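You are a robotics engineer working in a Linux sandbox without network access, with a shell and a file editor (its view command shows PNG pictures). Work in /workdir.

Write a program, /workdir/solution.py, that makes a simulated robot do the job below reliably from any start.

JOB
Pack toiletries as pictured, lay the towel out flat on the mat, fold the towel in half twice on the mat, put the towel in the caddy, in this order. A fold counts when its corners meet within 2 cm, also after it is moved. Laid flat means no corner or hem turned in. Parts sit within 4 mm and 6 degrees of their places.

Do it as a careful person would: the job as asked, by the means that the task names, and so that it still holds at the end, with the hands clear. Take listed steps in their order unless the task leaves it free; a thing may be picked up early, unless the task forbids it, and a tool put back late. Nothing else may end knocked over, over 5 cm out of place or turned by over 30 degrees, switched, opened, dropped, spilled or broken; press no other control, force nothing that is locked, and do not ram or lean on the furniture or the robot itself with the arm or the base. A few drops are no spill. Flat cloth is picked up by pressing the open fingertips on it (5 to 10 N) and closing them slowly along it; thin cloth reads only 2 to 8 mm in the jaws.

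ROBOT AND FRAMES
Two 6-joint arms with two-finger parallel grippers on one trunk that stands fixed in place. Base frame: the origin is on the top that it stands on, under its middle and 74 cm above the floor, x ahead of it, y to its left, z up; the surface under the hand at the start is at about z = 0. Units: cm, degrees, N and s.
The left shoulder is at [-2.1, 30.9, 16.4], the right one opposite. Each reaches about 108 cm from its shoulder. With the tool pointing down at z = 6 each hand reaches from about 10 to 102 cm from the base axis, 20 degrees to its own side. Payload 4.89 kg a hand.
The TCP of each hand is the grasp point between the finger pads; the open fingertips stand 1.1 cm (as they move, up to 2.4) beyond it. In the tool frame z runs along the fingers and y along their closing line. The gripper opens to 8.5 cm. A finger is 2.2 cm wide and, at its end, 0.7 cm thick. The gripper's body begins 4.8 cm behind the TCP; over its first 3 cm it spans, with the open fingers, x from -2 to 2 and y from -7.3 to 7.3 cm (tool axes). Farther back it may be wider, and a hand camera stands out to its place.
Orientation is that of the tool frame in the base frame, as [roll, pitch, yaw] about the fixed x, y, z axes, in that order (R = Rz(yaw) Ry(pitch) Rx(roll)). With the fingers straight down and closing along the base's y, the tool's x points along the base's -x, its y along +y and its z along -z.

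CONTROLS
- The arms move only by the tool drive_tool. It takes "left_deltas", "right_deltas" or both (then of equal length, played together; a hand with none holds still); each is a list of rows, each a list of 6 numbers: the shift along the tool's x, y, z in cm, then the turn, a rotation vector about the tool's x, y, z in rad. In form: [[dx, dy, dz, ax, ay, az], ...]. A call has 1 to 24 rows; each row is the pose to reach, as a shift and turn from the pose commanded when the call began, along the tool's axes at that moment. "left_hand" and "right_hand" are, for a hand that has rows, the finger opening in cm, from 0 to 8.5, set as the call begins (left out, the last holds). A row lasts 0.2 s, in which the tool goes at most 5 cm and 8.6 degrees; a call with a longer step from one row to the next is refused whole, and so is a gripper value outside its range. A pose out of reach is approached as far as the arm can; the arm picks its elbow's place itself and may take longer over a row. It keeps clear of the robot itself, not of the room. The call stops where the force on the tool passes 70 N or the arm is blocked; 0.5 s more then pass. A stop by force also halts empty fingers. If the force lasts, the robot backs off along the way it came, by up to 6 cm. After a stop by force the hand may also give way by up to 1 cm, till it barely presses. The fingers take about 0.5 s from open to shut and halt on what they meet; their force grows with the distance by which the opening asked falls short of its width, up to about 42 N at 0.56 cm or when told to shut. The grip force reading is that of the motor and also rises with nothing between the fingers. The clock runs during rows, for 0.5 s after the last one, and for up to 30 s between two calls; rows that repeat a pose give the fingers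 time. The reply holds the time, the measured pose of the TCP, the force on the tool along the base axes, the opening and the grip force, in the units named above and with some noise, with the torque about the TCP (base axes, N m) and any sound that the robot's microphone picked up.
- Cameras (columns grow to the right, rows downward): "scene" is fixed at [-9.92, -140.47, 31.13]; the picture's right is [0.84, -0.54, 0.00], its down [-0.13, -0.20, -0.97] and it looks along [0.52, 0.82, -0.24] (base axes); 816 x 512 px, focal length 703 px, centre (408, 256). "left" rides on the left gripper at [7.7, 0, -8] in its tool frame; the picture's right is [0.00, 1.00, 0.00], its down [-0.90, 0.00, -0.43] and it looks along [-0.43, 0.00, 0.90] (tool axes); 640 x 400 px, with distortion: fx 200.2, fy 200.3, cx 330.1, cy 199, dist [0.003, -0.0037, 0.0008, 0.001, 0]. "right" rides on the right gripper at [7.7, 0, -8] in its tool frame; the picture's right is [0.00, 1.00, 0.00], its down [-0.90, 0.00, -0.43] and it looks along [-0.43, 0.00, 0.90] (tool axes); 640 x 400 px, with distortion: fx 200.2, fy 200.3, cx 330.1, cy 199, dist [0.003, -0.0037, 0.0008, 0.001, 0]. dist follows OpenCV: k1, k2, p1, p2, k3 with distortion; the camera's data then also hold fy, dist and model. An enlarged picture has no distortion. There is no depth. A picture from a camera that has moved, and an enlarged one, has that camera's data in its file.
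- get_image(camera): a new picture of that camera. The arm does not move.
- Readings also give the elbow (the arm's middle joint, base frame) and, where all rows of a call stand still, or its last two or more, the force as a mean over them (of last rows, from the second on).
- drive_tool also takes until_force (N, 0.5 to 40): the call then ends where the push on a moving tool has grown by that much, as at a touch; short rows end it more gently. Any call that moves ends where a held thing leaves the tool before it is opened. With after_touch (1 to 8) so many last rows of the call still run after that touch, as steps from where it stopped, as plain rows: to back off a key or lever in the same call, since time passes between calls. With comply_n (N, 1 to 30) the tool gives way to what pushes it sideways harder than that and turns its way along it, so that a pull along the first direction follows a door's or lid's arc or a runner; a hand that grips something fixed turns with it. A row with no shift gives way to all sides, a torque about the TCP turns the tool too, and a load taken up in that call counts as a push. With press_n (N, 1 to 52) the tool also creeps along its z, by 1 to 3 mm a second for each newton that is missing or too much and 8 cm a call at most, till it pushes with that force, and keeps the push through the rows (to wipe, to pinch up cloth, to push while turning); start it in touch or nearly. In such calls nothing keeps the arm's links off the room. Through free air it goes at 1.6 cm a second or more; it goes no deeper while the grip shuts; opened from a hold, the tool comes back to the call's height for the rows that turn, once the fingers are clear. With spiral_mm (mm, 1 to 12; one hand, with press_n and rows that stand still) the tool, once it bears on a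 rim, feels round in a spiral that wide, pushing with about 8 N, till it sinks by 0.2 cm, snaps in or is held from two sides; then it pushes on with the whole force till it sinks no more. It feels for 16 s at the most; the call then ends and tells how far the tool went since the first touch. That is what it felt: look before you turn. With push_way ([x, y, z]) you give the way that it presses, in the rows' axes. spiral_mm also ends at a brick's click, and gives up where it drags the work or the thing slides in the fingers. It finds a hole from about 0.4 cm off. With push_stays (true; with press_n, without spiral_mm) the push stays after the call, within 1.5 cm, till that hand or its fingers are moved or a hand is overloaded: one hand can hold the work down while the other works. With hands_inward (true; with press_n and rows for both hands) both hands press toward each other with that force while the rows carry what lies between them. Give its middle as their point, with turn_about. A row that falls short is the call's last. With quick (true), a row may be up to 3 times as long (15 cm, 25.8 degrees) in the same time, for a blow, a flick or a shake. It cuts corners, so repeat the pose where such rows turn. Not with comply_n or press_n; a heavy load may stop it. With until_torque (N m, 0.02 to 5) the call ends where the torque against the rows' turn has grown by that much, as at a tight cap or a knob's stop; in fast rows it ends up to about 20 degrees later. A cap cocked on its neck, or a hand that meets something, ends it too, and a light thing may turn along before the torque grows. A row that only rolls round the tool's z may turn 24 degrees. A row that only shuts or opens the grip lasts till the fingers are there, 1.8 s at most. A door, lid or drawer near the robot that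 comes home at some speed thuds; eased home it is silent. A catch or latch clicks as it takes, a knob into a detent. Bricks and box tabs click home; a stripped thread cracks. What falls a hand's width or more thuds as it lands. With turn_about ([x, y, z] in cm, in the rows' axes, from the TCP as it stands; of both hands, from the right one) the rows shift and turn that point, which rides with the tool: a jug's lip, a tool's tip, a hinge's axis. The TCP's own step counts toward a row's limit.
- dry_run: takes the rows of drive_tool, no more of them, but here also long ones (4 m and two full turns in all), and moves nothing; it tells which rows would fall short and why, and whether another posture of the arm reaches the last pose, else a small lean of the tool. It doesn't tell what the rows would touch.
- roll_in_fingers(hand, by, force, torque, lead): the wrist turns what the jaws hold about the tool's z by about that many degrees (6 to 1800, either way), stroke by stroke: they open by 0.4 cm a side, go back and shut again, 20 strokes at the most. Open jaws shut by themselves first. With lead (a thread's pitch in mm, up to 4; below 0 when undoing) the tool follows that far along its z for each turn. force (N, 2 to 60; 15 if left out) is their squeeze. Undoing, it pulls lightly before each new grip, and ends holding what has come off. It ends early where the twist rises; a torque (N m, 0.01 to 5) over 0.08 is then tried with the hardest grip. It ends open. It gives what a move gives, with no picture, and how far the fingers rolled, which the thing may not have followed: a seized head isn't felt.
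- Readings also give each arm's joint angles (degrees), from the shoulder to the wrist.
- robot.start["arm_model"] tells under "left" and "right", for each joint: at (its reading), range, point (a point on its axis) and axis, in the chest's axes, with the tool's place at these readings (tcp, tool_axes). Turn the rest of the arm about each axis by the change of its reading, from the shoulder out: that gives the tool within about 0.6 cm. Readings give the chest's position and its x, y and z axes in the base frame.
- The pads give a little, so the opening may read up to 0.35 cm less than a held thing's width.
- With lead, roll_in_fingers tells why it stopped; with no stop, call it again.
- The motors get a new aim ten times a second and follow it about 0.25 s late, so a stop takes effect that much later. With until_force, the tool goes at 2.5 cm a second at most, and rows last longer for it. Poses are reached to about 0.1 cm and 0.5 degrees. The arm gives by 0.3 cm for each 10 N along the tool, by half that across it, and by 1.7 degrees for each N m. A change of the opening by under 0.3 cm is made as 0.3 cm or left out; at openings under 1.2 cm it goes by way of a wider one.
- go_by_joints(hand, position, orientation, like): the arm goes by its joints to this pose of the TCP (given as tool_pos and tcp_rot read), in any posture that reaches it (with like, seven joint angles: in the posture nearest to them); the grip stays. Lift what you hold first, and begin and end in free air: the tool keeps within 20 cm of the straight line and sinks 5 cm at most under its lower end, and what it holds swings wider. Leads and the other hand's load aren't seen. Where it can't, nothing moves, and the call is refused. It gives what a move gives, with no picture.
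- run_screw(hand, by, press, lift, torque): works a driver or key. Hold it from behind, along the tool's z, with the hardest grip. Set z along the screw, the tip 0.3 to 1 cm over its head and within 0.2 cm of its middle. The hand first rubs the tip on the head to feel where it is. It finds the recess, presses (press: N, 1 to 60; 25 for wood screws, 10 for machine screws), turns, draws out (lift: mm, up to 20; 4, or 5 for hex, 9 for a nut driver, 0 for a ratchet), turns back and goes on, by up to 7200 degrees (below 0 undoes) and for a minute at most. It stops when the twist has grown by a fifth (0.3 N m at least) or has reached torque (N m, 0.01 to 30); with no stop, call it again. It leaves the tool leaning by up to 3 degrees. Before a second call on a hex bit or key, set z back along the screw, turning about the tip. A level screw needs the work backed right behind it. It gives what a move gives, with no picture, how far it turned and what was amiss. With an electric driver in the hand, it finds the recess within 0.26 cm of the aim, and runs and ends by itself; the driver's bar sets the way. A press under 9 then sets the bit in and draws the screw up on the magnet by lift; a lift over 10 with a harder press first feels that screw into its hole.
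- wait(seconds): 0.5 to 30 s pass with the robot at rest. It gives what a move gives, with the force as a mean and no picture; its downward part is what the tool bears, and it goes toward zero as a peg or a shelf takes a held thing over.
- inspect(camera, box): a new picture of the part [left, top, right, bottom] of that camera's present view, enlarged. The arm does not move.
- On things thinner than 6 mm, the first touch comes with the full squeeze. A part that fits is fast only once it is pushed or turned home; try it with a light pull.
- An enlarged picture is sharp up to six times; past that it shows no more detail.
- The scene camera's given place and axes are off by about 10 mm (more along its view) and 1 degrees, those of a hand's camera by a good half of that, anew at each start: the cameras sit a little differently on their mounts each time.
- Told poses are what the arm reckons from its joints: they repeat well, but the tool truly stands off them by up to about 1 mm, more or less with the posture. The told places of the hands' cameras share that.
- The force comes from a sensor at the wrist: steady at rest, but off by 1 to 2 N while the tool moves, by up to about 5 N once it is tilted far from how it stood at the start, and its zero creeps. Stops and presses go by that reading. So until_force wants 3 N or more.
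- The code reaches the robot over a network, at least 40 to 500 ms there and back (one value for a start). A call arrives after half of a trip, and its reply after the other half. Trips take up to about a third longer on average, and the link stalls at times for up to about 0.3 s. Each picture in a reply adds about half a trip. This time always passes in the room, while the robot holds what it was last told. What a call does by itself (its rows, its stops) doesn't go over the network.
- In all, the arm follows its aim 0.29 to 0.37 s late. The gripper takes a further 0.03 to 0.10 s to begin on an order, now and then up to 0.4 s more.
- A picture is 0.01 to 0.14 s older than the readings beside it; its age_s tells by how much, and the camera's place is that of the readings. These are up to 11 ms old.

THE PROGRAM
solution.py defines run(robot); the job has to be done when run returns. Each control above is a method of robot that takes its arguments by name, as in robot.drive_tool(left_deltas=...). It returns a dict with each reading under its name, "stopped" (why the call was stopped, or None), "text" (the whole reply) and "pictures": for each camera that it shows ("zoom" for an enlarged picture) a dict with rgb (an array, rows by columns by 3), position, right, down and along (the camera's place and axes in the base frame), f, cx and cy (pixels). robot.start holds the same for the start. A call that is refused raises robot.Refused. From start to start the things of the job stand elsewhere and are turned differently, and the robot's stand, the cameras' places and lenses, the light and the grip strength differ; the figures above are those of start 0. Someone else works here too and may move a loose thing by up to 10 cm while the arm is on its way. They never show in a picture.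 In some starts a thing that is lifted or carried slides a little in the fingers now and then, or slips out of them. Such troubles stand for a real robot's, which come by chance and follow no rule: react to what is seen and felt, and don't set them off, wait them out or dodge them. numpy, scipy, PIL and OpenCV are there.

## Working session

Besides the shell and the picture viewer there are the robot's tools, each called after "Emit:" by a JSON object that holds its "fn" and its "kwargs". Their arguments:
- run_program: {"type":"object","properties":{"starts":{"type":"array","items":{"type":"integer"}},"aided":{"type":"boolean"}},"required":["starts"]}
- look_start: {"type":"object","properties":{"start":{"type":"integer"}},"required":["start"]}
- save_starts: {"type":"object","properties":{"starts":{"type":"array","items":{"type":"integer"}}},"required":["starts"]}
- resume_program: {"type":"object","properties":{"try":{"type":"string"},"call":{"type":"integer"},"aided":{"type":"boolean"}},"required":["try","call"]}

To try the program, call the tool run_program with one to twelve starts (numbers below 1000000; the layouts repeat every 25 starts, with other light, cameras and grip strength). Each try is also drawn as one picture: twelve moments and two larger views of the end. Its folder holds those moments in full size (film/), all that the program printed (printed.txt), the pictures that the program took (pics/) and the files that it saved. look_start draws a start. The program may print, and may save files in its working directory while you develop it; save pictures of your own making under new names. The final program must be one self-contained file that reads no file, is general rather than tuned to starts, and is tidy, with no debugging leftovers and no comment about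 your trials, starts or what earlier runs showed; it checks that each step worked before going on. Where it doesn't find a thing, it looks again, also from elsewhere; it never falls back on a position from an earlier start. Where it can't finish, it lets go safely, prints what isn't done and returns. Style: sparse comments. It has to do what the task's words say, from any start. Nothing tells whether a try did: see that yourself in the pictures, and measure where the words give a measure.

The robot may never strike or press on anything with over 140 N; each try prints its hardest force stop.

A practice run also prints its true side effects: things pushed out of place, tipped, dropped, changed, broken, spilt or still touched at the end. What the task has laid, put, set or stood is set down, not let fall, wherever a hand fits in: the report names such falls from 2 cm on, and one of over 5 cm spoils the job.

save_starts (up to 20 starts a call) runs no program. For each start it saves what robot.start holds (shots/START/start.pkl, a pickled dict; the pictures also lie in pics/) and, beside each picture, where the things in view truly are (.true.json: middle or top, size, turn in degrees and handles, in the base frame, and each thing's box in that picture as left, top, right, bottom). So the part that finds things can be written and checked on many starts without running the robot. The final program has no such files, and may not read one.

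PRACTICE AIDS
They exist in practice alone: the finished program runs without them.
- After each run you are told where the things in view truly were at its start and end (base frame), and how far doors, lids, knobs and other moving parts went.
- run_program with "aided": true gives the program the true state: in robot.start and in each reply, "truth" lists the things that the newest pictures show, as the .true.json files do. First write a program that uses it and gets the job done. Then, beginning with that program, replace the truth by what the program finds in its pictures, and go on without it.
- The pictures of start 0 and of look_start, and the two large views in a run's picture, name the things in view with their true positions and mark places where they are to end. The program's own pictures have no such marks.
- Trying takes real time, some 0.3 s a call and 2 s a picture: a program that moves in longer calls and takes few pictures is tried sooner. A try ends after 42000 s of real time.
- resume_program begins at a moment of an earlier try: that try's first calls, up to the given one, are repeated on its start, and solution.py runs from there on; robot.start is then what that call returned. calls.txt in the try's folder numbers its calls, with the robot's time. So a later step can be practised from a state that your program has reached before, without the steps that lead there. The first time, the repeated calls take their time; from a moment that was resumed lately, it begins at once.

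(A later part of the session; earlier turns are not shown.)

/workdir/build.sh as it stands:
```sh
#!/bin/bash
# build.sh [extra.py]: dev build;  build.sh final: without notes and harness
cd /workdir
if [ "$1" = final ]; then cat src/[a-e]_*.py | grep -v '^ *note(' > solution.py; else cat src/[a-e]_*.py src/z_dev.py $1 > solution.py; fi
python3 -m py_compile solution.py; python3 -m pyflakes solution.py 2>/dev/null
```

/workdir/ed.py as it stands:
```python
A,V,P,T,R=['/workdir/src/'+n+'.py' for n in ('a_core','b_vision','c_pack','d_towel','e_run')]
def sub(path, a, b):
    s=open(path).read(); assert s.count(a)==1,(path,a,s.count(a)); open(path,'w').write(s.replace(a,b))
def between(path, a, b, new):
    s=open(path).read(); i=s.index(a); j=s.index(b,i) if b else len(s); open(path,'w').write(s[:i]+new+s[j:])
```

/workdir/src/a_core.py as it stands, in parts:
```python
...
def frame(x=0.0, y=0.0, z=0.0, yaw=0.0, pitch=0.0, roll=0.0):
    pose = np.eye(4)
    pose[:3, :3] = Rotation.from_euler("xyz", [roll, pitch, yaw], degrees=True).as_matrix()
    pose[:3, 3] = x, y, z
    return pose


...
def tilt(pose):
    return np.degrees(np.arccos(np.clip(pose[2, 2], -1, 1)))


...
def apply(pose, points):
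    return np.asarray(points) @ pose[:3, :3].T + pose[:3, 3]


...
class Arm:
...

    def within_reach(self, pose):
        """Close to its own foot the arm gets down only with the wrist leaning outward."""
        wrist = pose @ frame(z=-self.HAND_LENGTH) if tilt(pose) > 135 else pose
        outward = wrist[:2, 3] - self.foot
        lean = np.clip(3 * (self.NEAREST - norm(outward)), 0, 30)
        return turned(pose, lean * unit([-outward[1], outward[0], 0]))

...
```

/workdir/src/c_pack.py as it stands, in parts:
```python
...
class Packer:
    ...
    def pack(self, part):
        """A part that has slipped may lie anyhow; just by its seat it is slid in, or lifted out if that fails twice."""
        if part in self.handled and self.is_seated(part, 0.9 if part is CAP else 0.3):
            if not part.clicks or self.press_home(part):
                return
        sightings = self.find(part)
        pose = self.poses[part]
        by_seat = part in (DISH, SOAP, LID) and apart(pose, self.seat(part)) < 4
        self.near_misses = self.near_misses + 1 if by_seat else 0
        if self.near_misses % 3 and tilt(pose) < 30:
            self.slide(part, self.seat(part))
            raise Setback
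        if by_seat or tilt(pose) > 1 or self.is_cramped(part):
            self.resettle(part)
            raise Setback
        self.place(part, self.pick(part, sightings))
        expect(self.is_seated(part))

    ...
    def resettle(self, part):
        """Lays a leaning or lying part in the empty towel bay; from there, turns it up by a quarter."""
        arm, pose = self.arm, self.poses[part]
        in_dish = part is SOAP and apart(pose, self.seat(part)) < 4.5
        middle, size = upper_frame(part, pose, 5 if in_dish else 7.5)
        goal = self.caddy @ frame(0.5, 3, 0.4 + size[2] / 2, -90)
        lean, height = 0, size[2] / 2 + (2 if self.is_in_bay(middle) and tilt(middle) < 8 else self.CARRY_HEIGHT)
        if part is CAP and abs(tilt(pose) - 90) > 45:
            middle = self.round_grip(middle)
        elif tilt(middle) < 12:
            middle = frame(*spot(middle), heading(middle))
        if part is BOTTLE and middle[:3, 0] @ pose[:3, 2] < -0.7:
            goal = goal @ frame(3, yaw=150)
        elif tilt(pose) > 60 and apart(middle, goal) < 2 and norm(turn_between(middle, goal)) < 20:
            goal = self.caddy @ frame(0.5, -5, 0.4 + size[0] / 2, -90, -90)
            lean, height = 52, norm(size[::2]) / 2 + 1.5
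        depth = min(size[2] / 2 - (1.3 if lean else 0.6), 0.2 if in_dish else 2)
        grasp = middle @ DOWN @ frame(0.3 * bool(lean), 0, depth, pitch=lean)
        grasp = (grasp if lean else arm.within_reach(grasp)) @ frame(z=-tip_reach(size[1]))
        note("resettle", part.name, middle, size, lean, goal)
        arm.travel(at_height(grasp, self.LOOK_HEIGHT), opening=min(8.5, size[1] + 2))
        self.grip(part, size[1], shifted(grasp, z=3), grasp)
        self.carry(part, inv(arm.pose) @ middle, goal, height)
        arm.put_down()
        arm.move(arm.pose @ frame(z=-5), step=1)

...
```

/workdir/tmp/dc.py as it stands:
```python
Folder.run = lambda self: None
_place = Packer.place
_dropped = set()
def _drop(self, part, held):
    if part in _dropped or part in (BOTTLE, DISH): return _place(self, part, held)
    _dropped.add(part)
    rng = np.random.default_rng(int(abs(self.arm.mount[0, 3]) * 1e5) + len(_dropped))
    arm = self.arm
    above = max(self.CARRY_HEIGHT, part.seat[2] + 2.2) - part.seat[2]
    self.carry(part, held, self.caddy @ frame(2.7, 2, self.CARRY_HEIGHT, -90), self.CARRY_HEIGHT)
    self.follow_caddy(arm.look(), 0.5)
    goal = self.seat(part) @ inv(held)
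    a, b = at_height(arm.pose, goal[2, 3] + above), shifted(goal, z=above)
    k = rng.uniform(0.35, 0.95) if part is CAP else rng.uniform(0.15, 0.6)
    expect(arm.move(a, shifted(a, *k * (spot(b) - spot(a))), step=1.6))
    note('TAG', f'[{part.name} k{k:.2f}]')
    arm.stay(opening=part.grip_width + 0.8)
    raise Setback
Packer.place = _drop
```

```bash
cd /workdir && cat src/d_towel.py
```

```text
# ---------------------------------------------------------------- the towel

CORNERS = np.array([(-1, 1), (-1, -1), (1, -1), (1, 1)])


class Towel:
    """The towel as one picture shows it. Places are (x, y) in a frame that lies on the table."""

    def __init__(self, view, base, level=0.5):
        self.view, self.base, self.level = view, base, level
        self.area = self.patch()
        self.stripes = self.area & view.mask(TEAL)
        expect(self.area.any())

    def patch(self):
        """The teal stripes and the white between them, which is brighter and warmer than the mat."""
        view = self.view
        teal = view.mask(TEAL) & view.silhouette([block(56, 90, 0, 0)], frame(30.5, self.base[1, 3] + 8))
        away = cv2.distanceTransform(1 - teal, cv2.DIST_L2, 3)
        whiteness = cv2.GaussianBlur(view.log @ np.float32([2, 1, -2]), (0, 0), 0.8)
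        plain = view.neutral & (view.hand == 0) & (away > 3)
        expect((plain & (away < 12)).sum() > 100)
        bright = np.percentile(whiteness[plain & (away < 12)], 85)
        dark = np.percentile(whiteness[plain & (away < 70)], 25)
        white = view.neutral & (whiteness > bright - np.clip(0.55 * (bright - dark), 0.3, 0.7))
        blend = (away < 5) & (abs(wrap(view.hue - TEAL.hue)) < TEAL.spread) & (view.saturation > 0.28)
        mask = cv2.morphologyEx(teal | (white | blend) & (view.hand == 0), cv2.MORPH_CLOSE, np.ones((7, 7)))
        count, labels = cv2.connectedComponents(opened(mask, 15))
        shares = np.bincount(labels[teal > 0], minlength=count)
        core = ((labels > 0) & (shares[labels] > 0.1 * teal.sum())).astype(np.uint8)
        return opened(mask & cv2.dilate(core, np.ones((15, 15))), 3)

    def centred(self):
        """The same in the towel's own frame, without white things that lie next to it."""
        pixels = np.argwhere(opened(self.stripes, 7))[:, ::-1]
        expect(len(pixels) > 100)
        (x, y), sides, yaw = cv2.minAreaRect(self.view.ground(pixels, 0)[:, :2].astype(np.float32))
        self.base = nearest_turn(frame(x, y, 0, yaw + 90 * np.argmin(sides)), heading(self.base))
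        self.area &= self.view.silhouette([block(min(sides) + 2.5, max(sides) + 10, 0, 0)], self.base)
        self.level = (0.5, 1.0, 1.8)[self.folds]
        corners = self.corners
        self.base = self.base @ frame(*corners.mean(0), 0, bearing(CORNERS[:, 1] @ corners) - 90)
        return self

    def is_cut_off(self):
        return self.area.sum() > self.area[1:-1, 1:-1].sum()

    def outline(self, level=None):
        contours, _ = cv2.findContours(self.area, cv2.RETR_EXTERNAL, cv2.CHAIN_APPROX_NONE)
        return apply(inv(self.base), self.view.ground(np.vstack(contours)[:, 0], level or self.level))[:, :2]

    def corner(self, ahead, left):
        points = self.outline()
        return points[np.argmax(points @ (ahead, left))]

    @property
    def corners(self):
        return np.array([self.corner(*signs) for signs in CORNERS])

    @property
    def ends(self):
        return norm(self.corners[[0, 1]] - self.corners[[3, 2]], axis=1)

    @property
    def edges(self):
        return norm(self.corners[[0, 3]] - self.corners[[1, 2]], axis=1)

    @property
    def folds(self):
        return 0 if self.ends.max() > 20 else 1 if self.edges.max() > 35 else 2

    def width(self, left):
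        """During the first fold: from a near corner to the crease, just inside the towel's end."""
        inward = (self.corner(-1, left) - self.outline(1.2)) * (-1, left)
        return inward[abs(inward[:, 1] - 4) < 2, 0].max(initial=0)

    def crease(self, left):
        """Folded once: how far ahead the crease runs near one end."""
        x, y = self.outline().T
        return np.median(x[(x > 3) & (abs(y - 17.5 * left) < 2)])

    def shortfall(self):
        """During the second fold: by how much the upper half will end short, told by its first stripe."""
        across, along = np.arange(2, 5), np.arange(27, 10, -0.05)
        grid = np.stack(np.meshgrid(across, along, [2.8]), -1)[:, :, 0] + (*self.corner(-1, -1), 0)
        cloth, teal = (self.view.sample(mask, apply(self.base, grid)).sum(1) > 1 for mask in (self.area, self.stripes))
        crease, stripe = along[np.argmax(cloth)], along[1 + np.argmax(teal[:-1] > teal[1:])]
        return 1.32 * (stripe - 17.8) - 0.65 * (crease - 21.8)

    def from_above(self, image):
        """The image around the towel, a millimetre to the pixel; rows run along y."""
        grid = np.meshgrid(np.arange(-20, 20, 0.1), np.arange(-28, 28, 0.1), [self.level], indexing="ij")
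        return self.view.sample(image, apply(self.base, np.stack(grid, -1)[:, :, 0]))

    def bare_end(self):
        """Folded twice: how much of the lower half's white end shows beyond the upper half's teal one."""
        white, teal = (self.from_above(mask)[160:240].argmax(1) for mask in (self.area, self.stripes))
        return np.percentile(teal - white, 90) / 10

    def tuck(self):
        """How far left a hem or corner is turned in, if any is: there the stripes' edges don't run straight."""
        inner = cv2.erode(self.from_above(self.area), np.ones((31 + 10 * self.folds, 31))) > 0
        stripes = self.from_above(self.view.log[..., 1] - self.view.log[..., 0])
        across, along = np.abs(np.gradient(cv2.GaussianBlur(stripes, (0, 0), 1.5)))
        edges = inner & (np.hypot(across, along) > 0.04)
        note("jog", 100 * (edges & (across > 0.7 * along)).sum() / (1 + edges.sum()))
        _, jogs = np.nonzero(edges & (across > 0.7 * along))
        return np.median(jogs) / 10 - 28 if len(jogs) > 0.02 * edges.sum() else None


def arc(start, end, height):
    """Points along a half ellipse."""
    angles = np.linspace(0, np.pi, 21)[1:, None]
    return start + np.subtract(end, start) * (1 - np.cos(angles)) / 2 + np.sin(angles) * (0, 0, height)


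def lower_tip(base, x, z, lean, opening=1.5):
    """A hand that leans out along a frame's x, its lower fingertip at this place in the frame."""
    return base @ frame(x, 0, z, 0, lean) @ tool(-opening / 2, 0, tip_reach(opening), 90)


class Folder:
    """Lays the towel on the mat, folds it twice and puts it in the caddy.

    Points are those of the fingertips, in the frame that the towel had at the last overview.
    """

    LEANING_REACH = 9.0

    def __init__(self, rig, packer):
        self.rig, self.packer = rig, packer
        self.mat = self.towel = self.near = self.far = None

    def run(self):
        self.calibrate_left(self.find_mat())
        arms = (self.rig.left, self.rig.right)
        self.near, self.far = arms if self.mat[1, 3] > 2 else arms[::-1]
        for turn in range(14):
            try:
                if self.advance(self.overview(), turn):
                    return
            except Setback:
                note("SETBACK", where())
                self.let_go()
        raise Unfinished("the towel would not lie as it should")

    def advance(self, towel, turn):
        """Takes the step that the towel's state calls for; tells whether it is in the caddy."""
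        ends, edges, tuck = towel.ends, towel.edges, towel.tuck()
        note("sides", ends, edges, tuck, inv(self.mat) @ towel.base)
        if towel.folds == 0:
            note("STAGE flat")
            if self.slide_to(3, 1.8, 3):
                pass
            elif ends.min() > 26.3 and edges.min() > 42.3 and tuck is None:
                self.fold_once()
            else:
                self.smooth()
        elif towel.folds == 1:
            note("STAGE once")
            if self.slide_to(-1.5, 4.5, 10):
                pass
            elif tuck is not None and abs(tuck) > 11:
                self.spread_corner(self.rig.left if tuck > 0 else self.rig.right)
            elif tuck is not None:
                self.turn_hem_out(towel.corners, 3 * (turn % 2))
            elif ends.max() < 15 and edges.max() < 46.3:
                self.fold_twice()
            else:
                raise Unfinished("the corners of the first fold don't meet")
        else:
            note("STAGE twice", towel.bare_end())
            if tuck is not None or towel.bare_end() > 2.5:
                self.turn_end_out(towel.corner(-1, -1), 6.5)
            elif ends.max() < 17 and edges.max() < 25:
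                return self.stow()
            else:
                raise Unfinished("the corners of the second fold don't meet")
        return False

    # finding

    def find_mat(self):
        """Finds the mat with the right hand's camera; returns the view that shows it."""
        arm = self.rig.right
        for y in (min(self.packer.caddy[1, 3] + 55, 5), -30, 0, -55):
            arm.travel(tool(40, y, 32), 22, opening=8.5)
            view = arm.look()
            for rough, sighting in view.candidates(MAT):
                self.mat = fit([sighting], nearest_turn(rough @ frame(yaw=90), 0), ON_LEVEL)
                if sighting.agreement(self.mat) > 0.8 and sighting.misfit(self.mat) < 2:
                    note("mat", self.mat)
                    return view
        raise Unfinished("the mat was not found")

    def calibrate_left(self, right_view):
        arm = self.rig.left
        self.park(self.rig.right)
        for y in (self.mat[1, 3], self.mat[1, 3] - 3):
            views = [right_view]
            for pose in (tool(42, y + 20, 16, -90), tool(41, y + 4, 26), tool(42, y + 2, 22, 70)):
                arm.travel(pose, 26)
                views.append(arm.look())
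            _, gap = calibrate(arm, views, {MAT: self.mat})
            note("left calibrated", gap)
            if gap < 2.5:
                return
            arm.mount = np.eye(4)
        raise Unfinished("the left hand's camera did not show the mat clearly")

    def park(self, arm):
        y = self.mat[1, 3]
        arm.travel(tool(36, max(y + 50, 45), 32) if arm.side > 0 else tool(40, min(y - 45, -45), 28), 26)

    def overview(self):
        self.park(self.far)
        middle = self.mat @ frame(0, 4)
        for _ in range(3):
            self.near.travel(tool(np.clip(middle[0, 3] + 3, 33, 45), middle[1, 3], 28), 22, opening=8.5)
            self.towel = Towel(self.near.look(spot(middle)), self.mat).centred()
            if not self.towel.is_cut_off():
                break
            middle = self.towel.base
        return self.towel

    def look(self, arm):
        return Towel(arm.look(), self.towel.base, self.towel.level)

    def look_closely(self, arm, signs):
        """A corner's place as seen from where the hand is; it must lie where the overview showed it."""
        corner = self.look(arm).corner(*signs)
        note("closely", corner, corner - self.towel.corner(*signs))
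        expect(norm(corner - self.towel.corner(*signs)) < 1.5)
        return corner

    # moving

    def tips(self, arm, point, turn, opening):
        """With a turn of 90 the jaws close along x and the camera is on the outer side."""
        return arm.within_reach(self.towel.base @ tool(*point, -turn * arm.side)) @ frame(z=-tip_reach(opening))

    def approach(self, points, turn, opening):
        for arm in (self.near, self.far):
            if arm in points:
                arm.travel(self.tips(arm, points[arm], turn, opening), 22, opening=opening)

    def move(self, ways, turn, opening, step=4.0):
        """Moves the fingertips of each hand through its points, all hands together."""
        poses = {arm: [self.tips(arm, point, turn, opening) for point in way] for arm, way in ways.items()}
        paths = {arm: arm.path(*way, way[-1], step=step) for arm, way in poses.items()}
        expect(self.rig.drive(paths, opening=opening or None))

    def touch(self, places, level, turn, opening):
        ways = {arm: [(*place, level + 4), (*place, level + 1.2)] for arm, place in places.items()}
        self.move(ways, turn, opening, 3)
        for arm in places:
            arm.move(shifted(arm.pose, z=-3), step=0.4, until_force=3.5)

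    def lift(self, arms, by):
        return self.rig.drive({arm: arm.path(*[shifted(arm.pose, z=by)] * 2) for arm in arms})

    @property
    def bite(self):
        """The opening from which a pinch takes all layers."""
        return 6 if self.towel.folds else 4.8

    def pinch(self, places, turn):
        """Presses the open fingertips on the cloth and closes them along it."""
        self.touch(places, self.towel.level, turn, self.bite)
        self.rig.drive({arm: [arm.pose] * 2 for arm in places}, opening=0, press_n=7)
        self.lift(places, 0.6)
        if not self.has_all_layers(places):
            self.spread(places, self.bite)
            raise Setback

    def has_all_layers(self, arms):
        return all(arm.opening > (0.29, 0.63)[self.towel.folds] for arm in arms)

    def spread(self, arms, opening):
        """Undoes a pinch: the fingertips open while they press on the cloth."""
        for share in (0, 0.4, 0.7, 1):
            self.rig.drive({arm: [arm.pose] * 4 for arm in arms}, opening=share * opening, press_n=7)

    def let_go(self):
        arms = (self.near, self.far)
        self.rig.drive({arm: [arm.pose] for arm in arms}, opening=4.8)
        self.lift(arms, 4)

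    # laying out

    def slide_to(self, ahead, slack, skew):
        """Unless the towel lies about there on the mat, both hands draw it there."""
        goal = self.mat @ frame(ahead, 0.5)
        if apart(goal, self.towel.base) < slack and abs(heading(goal) - heading(self.towel.base)) < skew:
            return False
        left = 13 if self.towel.folds else 7
        self.draw({self.rig.left: (0, left), self.rig.right: (0, left - 26.5)}, goal, 90)
        return True

    def draw(self, places, goal, turn):
        """Slides the towel to the goal under fingertips that press on it."""
        shift = goal @ inv(self.towel.base)
        self.approach({arm: (*place, 7) for arm, place in places.items()}, turn, 7.5)
        self.touch(places, self.towel.level, turn, 7.5)
        self.rig.drive({arm: arm.path(*[shift @ arm.pose] * 2, step=1.2) for arm in places}, press_n=5)
        self.lift(places, 5)

    def smooth(self):
        """Strokes from the middle out past the corners, just above the cloth."""
        arms = (self.near, self.far)
        self.approach({arm: (0, 11 * arm.side, 6) for arm in arms}, 0, 1.5)
        for ahead in (-1, 1):
            stroke = np.array([(3, 11, 4), (3, 11, 0.9), (14, 22, 0.9), (14, 22, 4)])
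            self.move({arm: stroke * (ahead * arm.side, arm.side, 1) for arm in arms}, 0, 1.5, 1.5)

    # folding

    def fold_once(self):
        """Both hands bring the far corners onto the near ones, a little to the right of them:
        the second fold shifts the inner layers back."""
        towel, arms = self.towel, (self.near, self.far)
        self.approach({arm: (*towel.corner(1, arm.side) - (6, 7 * arm.side), 5) for arm in arms}, 90, self.bite)
        grips = {arm: self.look_closely(arm, (1, arm.side)) - (2.75, 2.4 * arm.side) for arm in arms}
        self.pinch(grips, 90)
        along_ends = unit(CORNERS[:, 0] @ towel.corners)
        holds = {self.rig.left: 6.1 * along_ends - (0, 2.83), self.rig.right: 7.05 * along_ends + (0, 1.76)}

        def aim(arm, hand):
            held = self.look(arm)
            corner, width = held.corner(-1, arm.side), held.width(arm.side)
            note("WIDTH", arm.name[0], hand - corner, width)
            goal = corner + holds[arm]
            return corner, goal + (0.6 * (hand[0] - 2 * (width - 13.5) - goal[0]), 0)

        ends = {arm: towel.corner(-1, arm.side) + holds[arm] + (2, 0) for arm in arms}
        corners = self.bring_over(grips, ends, aim, 90, (0.8, 3.1, 6))
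        self.let_go()
        self.turn_hem_out([corners[self.rig.left], corners[self.rig.right]])

    def fold_twice(self):
        """One hand brings the left end onto the right one."""
        towel, arm = self.towel, self.near
        self.approach({arm: (*towel.corner(-1, 1) + (7, -4.2), 6)}, 0, self.bite)
        grip = (towel.crease(1) - 6.7, self.look_closely(arm, (-0.4, 1))[1] - 4.2)
        self.pinch({arm: grip}, 0)
        ahead = towel.crease(-1) - 6.93 - towel.corner(-1, -1)[0]

        def aim(arm, hand):
            held = self.look(arm)
            corner = held.corner(-1, -1)
            note("WIDTH", hand - corner, held.shortfall())
            return corner, corner + (ahead, np.clip(hand[1] - corner[1] - 0.85 * held.shortfall(), 8, 12.5))

        corners = self.bring_over({arm: grip}, {arm: towel.corner(-1, -1) + (ahead, 12.4)}, aim, 0, (1.2, 5.1, 9))
        self.let_go()
        self.turn_end_out(corners[arm])

    def bring_over(self, grips, ends, aim, turn, heights):
        """Swings the held edge over and swings again till the crease lies right.

        aim tells, for a hand at a place, the corner that it goes to and where the hand should be.
        """
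        low, high, bow = heights
        ways = {arm: arc((*grips[arm], low), (*end, high), bow) for arm, end in ends.items()}
        self.move(ways, turn, 0)
        if not self.has_all_layers(ways):
            self.move({arm: [*way[::-1], (*grips[arm], low)] for arm, way in ways.items()}, turn, 0)
            self.spread(ways, self.bite)
            raise Setback
        for _ in range(5):
            aims = {arm: aim(arm, way[-1, :2]) for arm, way in ways.items()}
            shifts = {arm: np.append(aims[arm][1] - way[-1, :2], 0) for arm, way in ways.items()}
            error = max(map(norm, shifts.values()))
            if error > 5:
                break
            back = 7 if error > 0.35 else 1
            self.move({arm: [*way[:-back - 1:-1], *way[-back:] + shifts[arm]] for arm, way in ways.items()}, turn, 0)
            ways = {arm: way + shifts[arm] for arm, way in ways.items()}
            if back == 1:
                break
        return {arm: corner for arm, (corner, _) in aims.items()}

    def turn_hem_out(self, corners, inset=0):
        """A hem that was pinched from above falls back on the fold; the fingers catch its edge and lift it over."""
        stroke = [(11.3, 7), (11.3, 2.3), (10.3, 1.5), (6.8, 1.5), (5.5, 2.4), (4, 2.9), (0.5, 2.9), (0.5, 6)]
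        starts = {self.rig.left: corners[0] - (0, 7.7 + inset), self.rig.right: corners[1] + (0, 6.5 + inset)}
        self.rake({arm: [(x + ahead, y, z) for ahead, z in stroke] for arm, (x, y) in starts.items()}, 0, 8)

    def spread_corner(self, arm):
        """A pinch may leave a kink that no stroke opens; it is spread from behind, toward the corner."""
        x, y = self.towel.corner(-1, arm.side) + (6, -4.5 * arm.side)
        if arm is self.far:
            self.park(self.near)
        self.rake({arm: [(x + 3, y, 6), (x + 3, y, 2.2), (x, y, 1.9), (x, y, 1.3)]}, 125, 0)
        self.spread([arm], 5.5)
        self.lift([arm], 5)

    def turn_end_out(self, corner, opening=2.5):
        stroke = [(17, 8), (15.5, 3), (9, 2.8), (6.5, 3.8), (3, 4), (3, 8)]
        self.rake({self.near: [(*corner + (6.7, left), z) for left, z in stroke]}, 90, opening)

    def rake(self, ways, turn, opening):
        if any(arm.pose[2, 3] > 16 for arm in ways):
            self.approach({arm: way[0] for arm, way in ways.items()}, turn, opening)
        self.move({arm: way[:1] for arm, way in ways.items()}, turn, opening)
        self.move(ways, turn, opening, 0.9)

    # stowing

    def stow(self):
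        """Hanging would shift the layers, so the right hand leads the towel into the bay by its crease."""
        arm, place, settled = self.rig.right, self.towel.base, False
        self.park(self.rig.left)
        for _ in range(8):
            arm.travel(arm.within_reach(place @ tool(0, 1, 19, 90)), opening=7.5)
            view = arm.look()
            if apart(place, self.bay) < 15:
                self.packer.follow_caddy(view)
            self.towel = Towel(view, place).centred()
            if self.towel.folds < 2:
                raise Unfinished("the towel has come unfolded")
            place = self.towel.base
            distance, skew = apart(place, self.bay), norm(turn_between(place, self.bay))
            note("STAGE stow", inv(self.bay) @ place, self.towel.corners, REL("seen", place))
            if settled and distance < 1.3 and skew < 8:
                note("STAGE stowed")
                return True
            if distance < 9 and skew < 45:
                place, settled = self.bay, True
                self.draw({arm: (0, 0)}, place, 90)
            elif place[1, 3] > self.LEANING_REACH:
                place = frame(34, self.LEANING_REACH - 1.5, 0, 5)
                self.draw({arm: (0, 0)}, place, 90)
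            else:
                if self.take_crease():
                    place = self.lead_in()
                arm.stay(2, opening=4)
                arm.move(arm.pose @ frame(z=-6), step=1)
        raise Unfinished("the towel would not go into the caddy")

    @property
    def bay(self):
        return self.packer.caddy @ frame(-4.7, 0, 0, -90)

    def take_crease(self):
        """Gets one finger under the round crease and shuts the other on it; tells whether four layers are held."""
        arm, outline = self.rig.right, self.towel.outline()
        crease = self.towel.base @ frame(0, outline[abs(outline[:, 0]) < 1.5, 1].max(), 0, 90)
        arm.travel(lower_tip(crease, 3, 3, 45, 6), 9, opening=6)
        arm.move(lower_tip(crease, 1, 0.65, 45, 6), lower_tip(crease, -1.6, 0.65, 45, 6), step=0.4)
        for opening, *place in ((4, -1.6, 0.8, 45), (2.5, -1.8, 1, 38), (0, -2.2, 1.3, 25)):
            arm.move(lower_tip(crease, *place, max(opening, 1.5)), opening=opening)
        arm.move(lower_tip(crease, -2.5, 3, 25), step=0.4)
        note(REL(f"pinched {arm.opening}", self.towel.base))
        return arm.opening > 0.7

    def lead_in(self):
        """The towel's open end stays down like a sledge: it is swung round, drawn over the rim and swung square.
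        Returns about where the towel lies in the end."""
        arm, sledge = self.rig.right, self.towel.base @ frame(0, -4.5, 0, 90)
        for share, lean in ((0.35, 25), (1, 0)):
            goal = self.packer.caddy @ frame(-7.8, yaw=6)
            way = spot(goal) - spot(sledge)
            swing = [frame(*spot(sledge), yaw) for yaw in np.linspace(heading(sledge), bearing(way), 3)]
            sledge = shifted(swing[-1], *share * way)
            if not self.lead([*swing, sledge], lean):
                break
            note(REL(f"led {share}", sledge @ frame(yaw=-90)))
            if share < 1:
                self.packer.follow_caddy(arm.look())
                note("caddy", self.packer.caddy)
        else:
            self.lead([sledge, goal], 0)
        crease = frame(*apply(arm.pose, (0, 0, tip_reach(1)))[:2], 0, heading(arm.pose) - 90)
        arm.move(arm.within_reach(lower_tip(crease, 2.7, 3.8, 10)), step=1)
        return crease @ frame(-5, yaw=-90)

    def lead(self, stops, lean):
        """Takes the sledge through these poses while the hand comes upright from its lean."""
        arm = self.rig.right
        way = [pose for a, b in zip(stops, stops[1:]) for pose in line(a, b, 1.4)]
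        return arm.move(*(arm.within_reach(lower_tip(pose, 12, 8.5, max(0, lean - 2 * row)))
                          for row, pose in enumerate(way)), step=1.7)
```

```bash
cd /workdir && cat > tmp/e.py <<'EOF'
from ed import *
sub(A, """        wrist = pose @ frame(z=-self.HAND_LENGTH) if tilt(pose) > 135 else pose
        outward = wrist[:2, 3] - self.foot
""", """        outward = apply(pose, (0, 0, -wrist))[:2] - self.foot
""")
sub(A, "def within_reach(self, pose):", "def within_reach(self, pose, wrist=0.0):")
sub(P, "(grasp if lean else arm.within_reach(grasp))", "(grasp if lean else arm.within_reach(grasp, arm.HAND_LENGTH))")
sub(P, '''        """A part that has slipped may lie anyhow; just by its seat it is slid in, or lifted out if that fails twice."""''',
'''        """A slipped part may lie anyhow; just by its seat it is slid in, or lifted out if that fails twice."""''')
EOF
PYTHONPATH=. python3 tmp/e.py; ./build.sh tmp/dc.py; echo ok
```

```text
ok
```

Emit:
{"fn": "run_program", "kwargs": {"starts": [323,307,508,503,513,515,516,517], "aided": true}}

```text
start 323: the program ran to its end; ended at 683 s after 412 calls; force stops 0; side effects: none; picture: runs/128_start323/film.png
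truly, at the start (base frame, cm): caddy middle [36.0, -43.1, 1.6], turned -91.0 degrees; soap dish middle [31.5, -18.5, 1.3], turned -90.0 degrees; pink soap middle [40.0, -18.5, 1.6], turned -85.0 degrees; travel shampoo middle [46.0, -26.6, 5.1], turned 0.0 degrees; soap dish lid middle [48.3, -18.5, 1.5], turned -90.0 degrees; shampoo cap middle [35.0, -26.6, 1.3], turned 90.0 degrees; towel middle [33.5, 29.6, 0.4], its own corners [[16.9, 50.6, 0.4], [22.3, 6.8, 0.4], [49.8, 9.3, 0.4], [43.9, 52.7, 0.1]], 100% lying open; mat top [38.5, 17.0, 0.2], turned -90.0 degrees; caddy top [31.3, -43.0, 0.4], turned -91.0 degrees; caddy leaflet middle [64.6, -32.0, 13.3], turned -90.0 degrees; white toiletry tray middle [40.0, -21.0, 0.6], turned -90.0 degrees
truly, at the end (base frame, cm): caddy middle [36.0, -43.4, 1.6], turned -91.0 degrees; soap dish middle [48.9, -39.7, 1.3], turned -91.0 degrees; pink soap middle [48.9, -39.7, 2.0], turned 89.0 degrees; travel shampoo middle [48.6, -49.5, 5.1], turned -91.0 degrees; soap dish lid middle [48.9, -39.7, 2.6], turned -91.0 degrees; shampoo cap middle [36.8, -39.8, 1.3], turned 4.0 degrees; towel middle [33.5, 29.6, 0.4], its own corners [[16.9, 50.6, 0.4], [22.3, 6.8, 0.4], [49.8, 9.3, 0.4], [43.9, 52.7, 0.1]], 100% lying open; mat top [38.5, 17.0, 0.2], turned -90.0 degrees; caddy top [31.3, -43.3, 0.4], turned -91.0 degrees; white toiletry tray middle [40.0, -21.0, 0.6], turned -90.0 degrees; caddy leaflet middle [64.6, -32.0, 13.3], turned -90.0 degrees; mosquito trap middle [47.0, 54.8, 6.9], turned -90.0 degrees; emergency lantern middle [47.3, 66.4, 7.5], turned -90.0 degrees; green lead middle [32.0, 63.8, 0.2]; yellow lead middle [22.5, 60.3, 0.2]; wifi router middle [48.1, 77.8, 7.3], turned -90.0 degrees
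Not done: packing the toiletries; laying out, folding and stowing the towel (the shampoo cap would not go into its place).

start 307: the program ran to its end; ended at 505 s after 294 calls; force stops 0; side effects: none; picture: runs/128_start307/film.png
truly, at the start (base frame, cm): caddy middle [36.3, -43.5, 1.6], turned -89.0 degrees; soap dish middle [28.3, -19.2, 1.3], turned -95.0 degrees; pink soap middle [36.8, -19.9, 1.6], turned -90.0 degrees; travel shampoo middle [42.1, -28.5, 5.1], turned -5.0 degrees; soap dish lid middle [45.1, -20.6, 1.5], turned -95.0 degrees; shampoo cap middle [31.1, -27.6, 1.3], turned 85.0 degrees; towel middle [36.8, 28.9, 0.4], its own corners [[23.5, 52.1, 1.0], [22.3, 8.1, 0.4], [49.8, 6.4, 0.4], [50.6, 49.8, 0.5]], 100% lying open; mat top [38.5, 17.0, 0.2], turned -90.0 degrees; caddy top [31.6, -43.6, 0.4], turned -89.0 degrees; caddy leaflet middle [64.6, -32.0, 13.3], turned -90.0 degrees
truly, at the end (base frame, cm): caddy middle [36.3, -43.6, 1.6], turned -89.0 degrees; soap dish middle [49.0, -39.5, 1.3], turned -89.0 degrees; pink soap middle [49.1, -39.4, 2.0], turned -88.0 degrees; travel shampoo middle [42.1, -28.5, 5.1], turned -5.0 degrees; soap dish lid middle [37.4, -48.7, 4.7], turned -38.0 degrees; shampoo cap middle [31.1, -27.6, 1.3], turned 85.0 degrees; towel middle [36.8, 28.9, 0.4], its own corners [[23.5, 52.1, 1.0], [22.3, 8.1, 0.4], [49.8, 6.4, 0.4], [50.6, 49.8, 0.5]], 100% lying open; mat top [38.5, 17.0, 0.2], turned -90.0 degrees; caddy top [31.6, -43.6, 0.4], turned -89.0 degrees; caddy leaflet middle [64.6, -32.0, 13.3], turned -90.0 degrees; mosquito trap middle [47.0, 54.5, 6.8], turned -90.0 degrees; white toiletry tray middle [36.6, -22.4, 0.6], turned -95.0 degrees; emergency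 lantern middle [47.3, 66.4, 7.5], turned -90.0 degrees; green lead middle [32.0, 63.8, 0.2]; yellow lead middle [22.5, 60.3, 0.2]; wifi router middle [48.1, 77.8, 7.3], turned -90.0 degrees
Not done: packing the toiletries; laying out, folding and stowing the towel (the dish lid would not go into its place).

start 508: the program ran to its end; ended at 380 s after 193 calls; force stops 0; side effects: none; picture: runs/128_start508/film.png
truly, at the start (base frame, cm): caddy middle [31.1, -61.9, 1.6], turned -94.0 degrees; soap dish middle [31.5, -38.5, 1.3], turned -90.0 degrees; pink soap middle [40.0, -38.5, 1.6], turned -85.0 degrees; travel shampoo middle [46.0, -46.6, 5.1], turned 0.0 degrees; soap dish lid middle [48.3, -38.5, 1.5], turned -90.0 degrees; shampoo cap middle [35.0, -46.6, 1.3], turned 90.0 degrees; towel middle [37.8, 10.8, 0.5], its own corners [[23.0, 33.2, 1.0], [25.0, -10.7, 0.4], [52.3, -10.6, 0.4], [48.9, 29.9, 1.5]], 99% lying open; mat top [38.5, -3.0, 0.2], turned -90.0 degrees; caddy top [26.4, -61.5, 0.4], turned -94.0 degrees
truly, at the end (base frame, cm): caddy middle [31.1, -62.0, 1.6], turned -94.0 degrees; soap dish middle [44.0, -59.1, 1.3], turned -95.0 degrees; pink soap middle [43.9, -59.1, 2.0], turned -95.0 degrees; travel shampoo middle [43.3, -68.7, 5.1], turned -94.0 degrees; soap dish lid middle [44.0, -59.1, 2.6], turned -95.0 degrees; shampoo cap middle [43.3, -68.7, 9.5], turned 76.0 degrees; towel middle [37.8, 10.8, 0.5], its own corners [[23.0, 33.2, 1.0], [25.0, -10.7, 0.4], [52.3, -10.6, 0.4], [48.9, 29.9, 1.5]], 99% lying open; mat top [38.5, -3.0, 0.2], turned -90.0 degrees; caddy top [26.4, -61.6, 0.4], turned -94.0 degrees; caddy leaflet middle [64.6, -52.0, 13.3], turned -90.0 degrees; emergency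 lantern middle [47.3, 46.4, 7.5], turned -90.0 degrees; wifi router middle [48.1, 57.8, 7.3], turned -90.0 degrees; charging chart middle [63.8, 69.0, 18.7], turned -90.0 degrees; green small plug middle [34.2, 58.5, 0.5], turned 0.0 degrees; green wide plug middle [29.8, 58.7, 0.5], turned 0.0 degrees; yellow small plug middle [24.7, 54.2, 0.6], turned 0.0 degrees

start 503: the program ran to its end; ended at 553 s after 258 calls; force stops 0; side effects: none; picture: runs/128_start503/film.png
truly, at the start (base frame, cm): caddy middle [36.1, -41.2, 1.6], turned -90.0 degrees; soap dish middle [32.0, -18.7, 1.3], turned -90.0 degrees; pink soap middle [40.5, -18.7, 1.6], turned -85.0 degrees; travel shampoo middle [46.5, -26.8, 5.1], turned 0.0 degrees; soap dish lid middle [48.8, -18.7, 1.5], turned -90.0 degrees; shampoo cap middle [35.5, -26.8, 1.3], turned 90.0 degrees; towel middle [37.9, 29.8, 0.4], its own corners [[21.7, 51.1, 1.0], [26.3, 7.3, 0.4], [53.8, 9.3, 0.4], [48.1, 50.4, 0.3]], 100% lying open; mat top [38.5, 17.0, 0.2], turned -90.0 degrees; caddy top [31.4, -41.2, 0.4], turned -90.0 degrees; caddy leaflet middle [64.6, -32.0, 13.3], turned -90.0 degrees; white toiletry tray middle [40.5, -21.2, 0.6], turned -90.0 degrees; mosquito trap middle [46.6, 55.4, 6.9], turned -94.0 degrees
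truly, at the end (base frame, cm): caddy middle [36.3, -41.2, 1.6], turned -90.0 degrees; soap dish middle [49.0, -37.3, 1.3], turned -89.0 degrees; pink soap middle [49.1, -37.5, 2.0], turned -90.0 degrees; travel shampoo middle [49.1, -46.9, 5.1], turned -90.0 degrees; soap dish lid middle [49.0, -37.3, 2.6], turned -89.0 degrees; shampoo cap middle [49.1, -46.9, 9.5], turned -104.0 degrees; towel middle [37.9, 29.8, 0.4], its own corners [[21.7, 51.1, 1.0], [26.3, 7.3, 0.4], [53.8, 9.3, 0.4], [48.1, 50.4, 0.3]], 100% lying open; mat top [38.5, 17.0, 0.2], turned -90.0 degrees; caddy top [31.6, -41.2, 0.4], turned -90.0 degrees; caddy leaflet middle [64.6, -32.0, 13.3], turned -90.0 degrees; mosquito trap middle [46.6, 55.4, 6.9], turned -94.0 degrees; emergency lantern middle [47.3, 66.4, 7.5], turned -90.0 degrees; green lead middle [32.0, 63.8, 0.2]; white toiletry tray middle [40.5, -21.2, 0.6], turned -90.0 degrees; yellow lead middle [22.5, 60.3, 0.2]; wifi router middle [48.1, 77.8, 7.3], turned -90.0 degrees

start 513: the program ran to its end; ended at 627 s after 336 calls; force stops 0; side effects: none; picture: runs/128_start513/film.png
truly, at the start (base frame, cm): caddy middle [34.4, -92.1, 1.6], turned -85.0 degrees; soap dish middle [31.5, -68.5, 1.3], turned -90.0 degrees; pink soap middle [40.0, -68.5, 1.6], turned -85.0 degrees; travel shampoo middle [46.0, -76.6, 5.1], turned 0.0 degrees; soap dish lid middle [48.3, -68.5, 1.5], turned -90.0 degrees; shampoo cap middle [35.0, -76.6, 1.3], turned 90.0 degrees; towel middle [31.7, -20.2, 0.4], its own corners [[19.1, 2.9, 0.6], [17.1, -41.0, 0.4], [44.6, -42.6, 0.4], [45.1, 0.7, 0.1]], 100% lying open; mat top [38.5, -33.0, 0.2], turned -90.0 degrees; caddy top [29.7, -92.5, 0.4], turned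 -85.0 degrees; mosquito trap middle [47.0, 4.6, 6.9], turned -89.0 degrees; white toiletry tray middle [40.0, -71.0, 0.6], turned -90.0 degrees; emergency lantern middle [47.3, 16.4, 7.5], turned -90.0 degrees; wifi router middle [48.1, 27.8, 7.3], turned -90.0 degrees; green lead middle [32.0, 13.8, 0.2]; caddy leaflet middle [64.6, -82.0, 13.3], turned -90.0 degrees
truly, at the end (base frame, cm): caddy middle [34.5, -92.2, 1.6], turned -85.0 degrees; soap dish middle [46.8, -87.4, 1.3], turned -85.0 degrees; pink soap middle [46.9, -87.5, 2.0], turned 94.0 degrees; travel shampoo middle [46.0, -76.6, 5.1], turned 0.0 degrees; soap dish lid middle [40.1, -89.1, 3.3], turned -87.0 degrees; shampoo cap middle [35.0, -76.6, 1.3], turned 90.0 degrees; towel middle [31.7, -20.2, 0.4], its own corners [[19.1, 2.9, 0.6], [17.1, -41.0, 0.4], [44.6, -42.6, 0.4], [45.1, 0.7, 0.1]], 100% lying open; mat top [38.5, -33.0, 0.2], turned -90.0 degrees; caddy top [29.8, -92.6, 0.4], turned -85.0 degrees; caddy leaflet middle [64.6, -82.0, 13.3], turned -90.0 degrees; white toiletry tray middle [40.0, -71.0, 0.6], turned -90.0 degrees; charging chart middle [63.9, 39.0, 18.7], turned -90.0 degrees
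Not done: packing the toiletries; laying out, folding and stowing the towel (the dish lid would not go into its place).

start 515: the program ran to its end; ended at 635 s after 341 calls; force stops 0; side effects: none; picture: runs/128_start515/film.png
truly, at the start (base frame, cm): caddy middle [33.6, -93.3, 1.6], turned -90.0 degrees; soap dish middle [31.8, -69.6, 1.3], turned -92.0 degrees; pink soap middle [40.3, -69.9, 1.6], turned -87.0 degrees; travel shampoo middle [46.0, -78.2, 5.1], turned -2.0 degrees; soap dish lid middle [48.6, -70.2, 1.5], turned -92.0 degrees; shampoo cap middle [35.0, -77.8, 1.3], turned 88.0 degrees; towel middle [34.2, -20.5, 0.4], its own corners [[21.8, 3.3, 0.7], [19.0, -40.7, 0.4], [46.4, -43.4, 0.4], [48.7, -0.3, 0.3]], 100% lying open; mat top [38.5, -33.0, 0.2], turned -90.0 degrees; caddy top [28.9, -93.4, 0.4], turned -90.0 degrees; mosquito trap middle [47.0, 4.5, 6.8], turned -90.0 degrees; emergency lantern middle [47.3, 16.4, 7.5], turned -90.0 degrees; green lead middle [32.0, 13.8, 0.2]; white toiletry tray middle [40.2, -72.4, 0.6], turned -92.0 degrees; wifi router middle [48.1, 27.8, 7.3], turned -90.0 degrees; yellow lead middle [22.5, 10.3, 0.2]; green small plug middle [34.2, 28.5, 0.5], turned 0.0 degrees
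truly, at the end (base frame, cm): caddy middle [33.7, -93.6, 1.6], turned -90.0 degrees; soap dish middle [46.4, -89.7, 1.3], turned -90.0 degrees; travel shampoo middle [46.4, -99.3, 5.1], turned -90.0 degrees; soap dish lid middle [46.4, -89.7, 2.6], turned -90.0 degrees; shampoo cap middle [46.4, -99.3, 9.5], turned -11.0 degrees; towel middle [34.2, -20.5, 0.4], its own corners [[21.8, 3.3, 0.7], [19.0, -40.7, 0.4], [46.4, -43.4, 0.4], [48.7, -0.3, 0.3]], 100% lying open; mat top [38.5, -33.0, 0.2], turned -90.0 degrees; caddy top [29.0, -93.6, 0.4], turned -90.0 degrees; caddy leaflet middle [64.6, -82.0, 13.3], turned -90.0 degrees; charging chart middle [63.9, 39.0, 18.7], turned -90.0 degrees; white toiletry tray middle [40.2, -72.4, 0.6], turned -92.0 degrees

start 516: the program ran to its end; ended at 353 s after 177 calls; force stops 0; side effects: none; picture: runs/128_start516/film.png
truly, at the start (base frame, cm): caddy middle [36.0, -41.6, 1.6], turned -90.0 degrees; soap dish middle [31.5, -18.5, 1.3], turned -90.0 degrees; pink soap middle [40.0, -18.5, 1.6], turned -85.0 degrees; travel shampoo middle [46.0, -26.6, 5.1], turned 0.0 degrees; soap dish lid middle [48.3, -18.5, 1.5], turned -90.0 degrees; shampoo cap middle [35.0, -26.6, 1.3], turned 90.0 degrees; towel middle [38.4, 29.2, 0.4], its own corners [[26.7, 53.2, 0.3], [22.6, 9.3, 0.4], [50.0, 5.8, 0.4], [53.2, 49.7, 0.9]], 100% lying open; mat top [38.5, 17.0, 0.2], turned -90.0 degrees; caddy top [31.3, -41.6, 0.4], turned -90.0 degrees; caddy leaflet middle [64.6, -32.0, 13.3], turned -90.0 degrees; white toiletry tray middle [40.0, -21.0, 0.6], turned -90.0 degrees
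truly, at the end (base frame, cm): caddy middle [36.6, -41.7, 1.6], turned -90.0 degrees; soap dish middle [49.3, -37.9, 1.3], turned -90.0 degrees; pink soap middle [49.3, -37.9, 2.0], turned -91.0 degrees; travel shampoo middle [49.3, -47.4, 5.1], turned -91.0 degrees; soap dish lid middle [49.3, -37.9, 2.6], turned -90.0 degrees; shampoo cap middle [49.3, -47.4, 9.5], turned 113.0 degrees; towel middle [38.4, 29.2, 0.4], its own corners [[26.7, 53.2, 0.3], [22.6, 9.3, 0.4], [50.0, 5.8, 0.4], [53.2, 49.7, 0.9]], 100% lying open; mat top [38.5, 17.0, 0.2], turned -90.0 degrees; caddy top [31.9, -41.6, 0.4], turned -90.0 degrees; caddy leaflet middle [64.6, -32.0, 13.3], turned -90.0 degrees; mosquito trap middle [47.0, 54.5, 6.8], turned -90.0 degrees; emergency lantern middle [47.3, 66.4, 7.5], turned -90.0 degrees; green lead middle [32.0, 63.8, 0.2]; yellow lead middle [22.5, 60.3, 0.2]; white toiletry tray middle [40.0, -21.0, 0.6], turned -90.0 degrees

start 517: the program ran to its end; ended at 488 s after 227 calls; force stops 0; side effects: none; picture: runs/128_start517/film.png
truly, at the start (base frame, cm): caddy middle [34.6, -91.5, 1.6], turned -93.0 degrees; soap dish middle [31.5, -68.5, 1.3], turned -90.0 degrees; pink soap middle [40.0, -68.5, 1.6], turned -85.0 degrees; travel shampoo middle [46.0, -76.6, 5.1], turned 0.0 degrees; soap dish lid middle [48.3, -68.5, 1.5], turned -90.0 degrees; shampoo cap middle [35.0, -76.6, 1.3], turned 90.0 degrees; towel middle [33.9, -18.8, 0.4], its own corners [[19.5, 3.6, 0.7], [20.9, -40.5, 0.4], [48.5, -40.1, 0.4], [45.4, 1.9, 1.4]], 100% lying open; mat top [38.5, -33.0, 0.2], turned -90.0 degrees; caddy top [29.9, -91.3, 0.4], turned -93.0 degrees; mosquito trap middle [46.2, 6.6, 6.8], turned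 -98.0 degrees; emergency lantern middle [47.3, 16.4, 7.5], turned -90.0 degrees; green lead middle [32.0, 13.8, 0.2]; yellow lead middle [22.5, 10.3, 0.2]; white toiletry tray middle [40.0, -71.0, 0.6], turned -90.0 degrees; wifi router middle [48.1, 27.8, 7.3], turned -90.0 degrees
truly, at the end (base frame, cm): caddy middle [34.6, -91.8, 1.6], turned -94.0 degrees; soap dish middle [47.5, -88.7, 1.3], turned -93.0 degrees; pink soap middle [47.5, -88.6, 2.0], turned -95.0 degrees; travel shampoo middle [46.9, -98.4, 5.1], turned -94.0 degrees; soap dish lid middle [47.5, -88.7, 2.6], turned -93.0 degrees; shampoo cap middle [46.9, -98.4, 9.5], turned -29.0 degrees; towel middle [33.9, -18.8, 0.4], its own corners [[19.5, 3.6, 0.7], [20.9, -40.5, 0.4], [48.5, -40.1, 0.4], [45.4, 1.9, 1.4]], 100% lying open; mat top [38.5, -33.0, 0.2], turned -90.0 degrees; caddy top [29.9, -91.5, 0.4], turned -94.0 degrees; caddy leaflet middle [64.6, -82.0, 13.3], turned -90.0 degrees; battery pack middle [47.1, 61.2, 6.9], turned -90.0 degrees; charging chart middle [63.9, 39.0, 18.7], turned -90.0 degrees; white toiletry tray middle [40.0, -71.0, 0.6], turned -90.0 degrees
```

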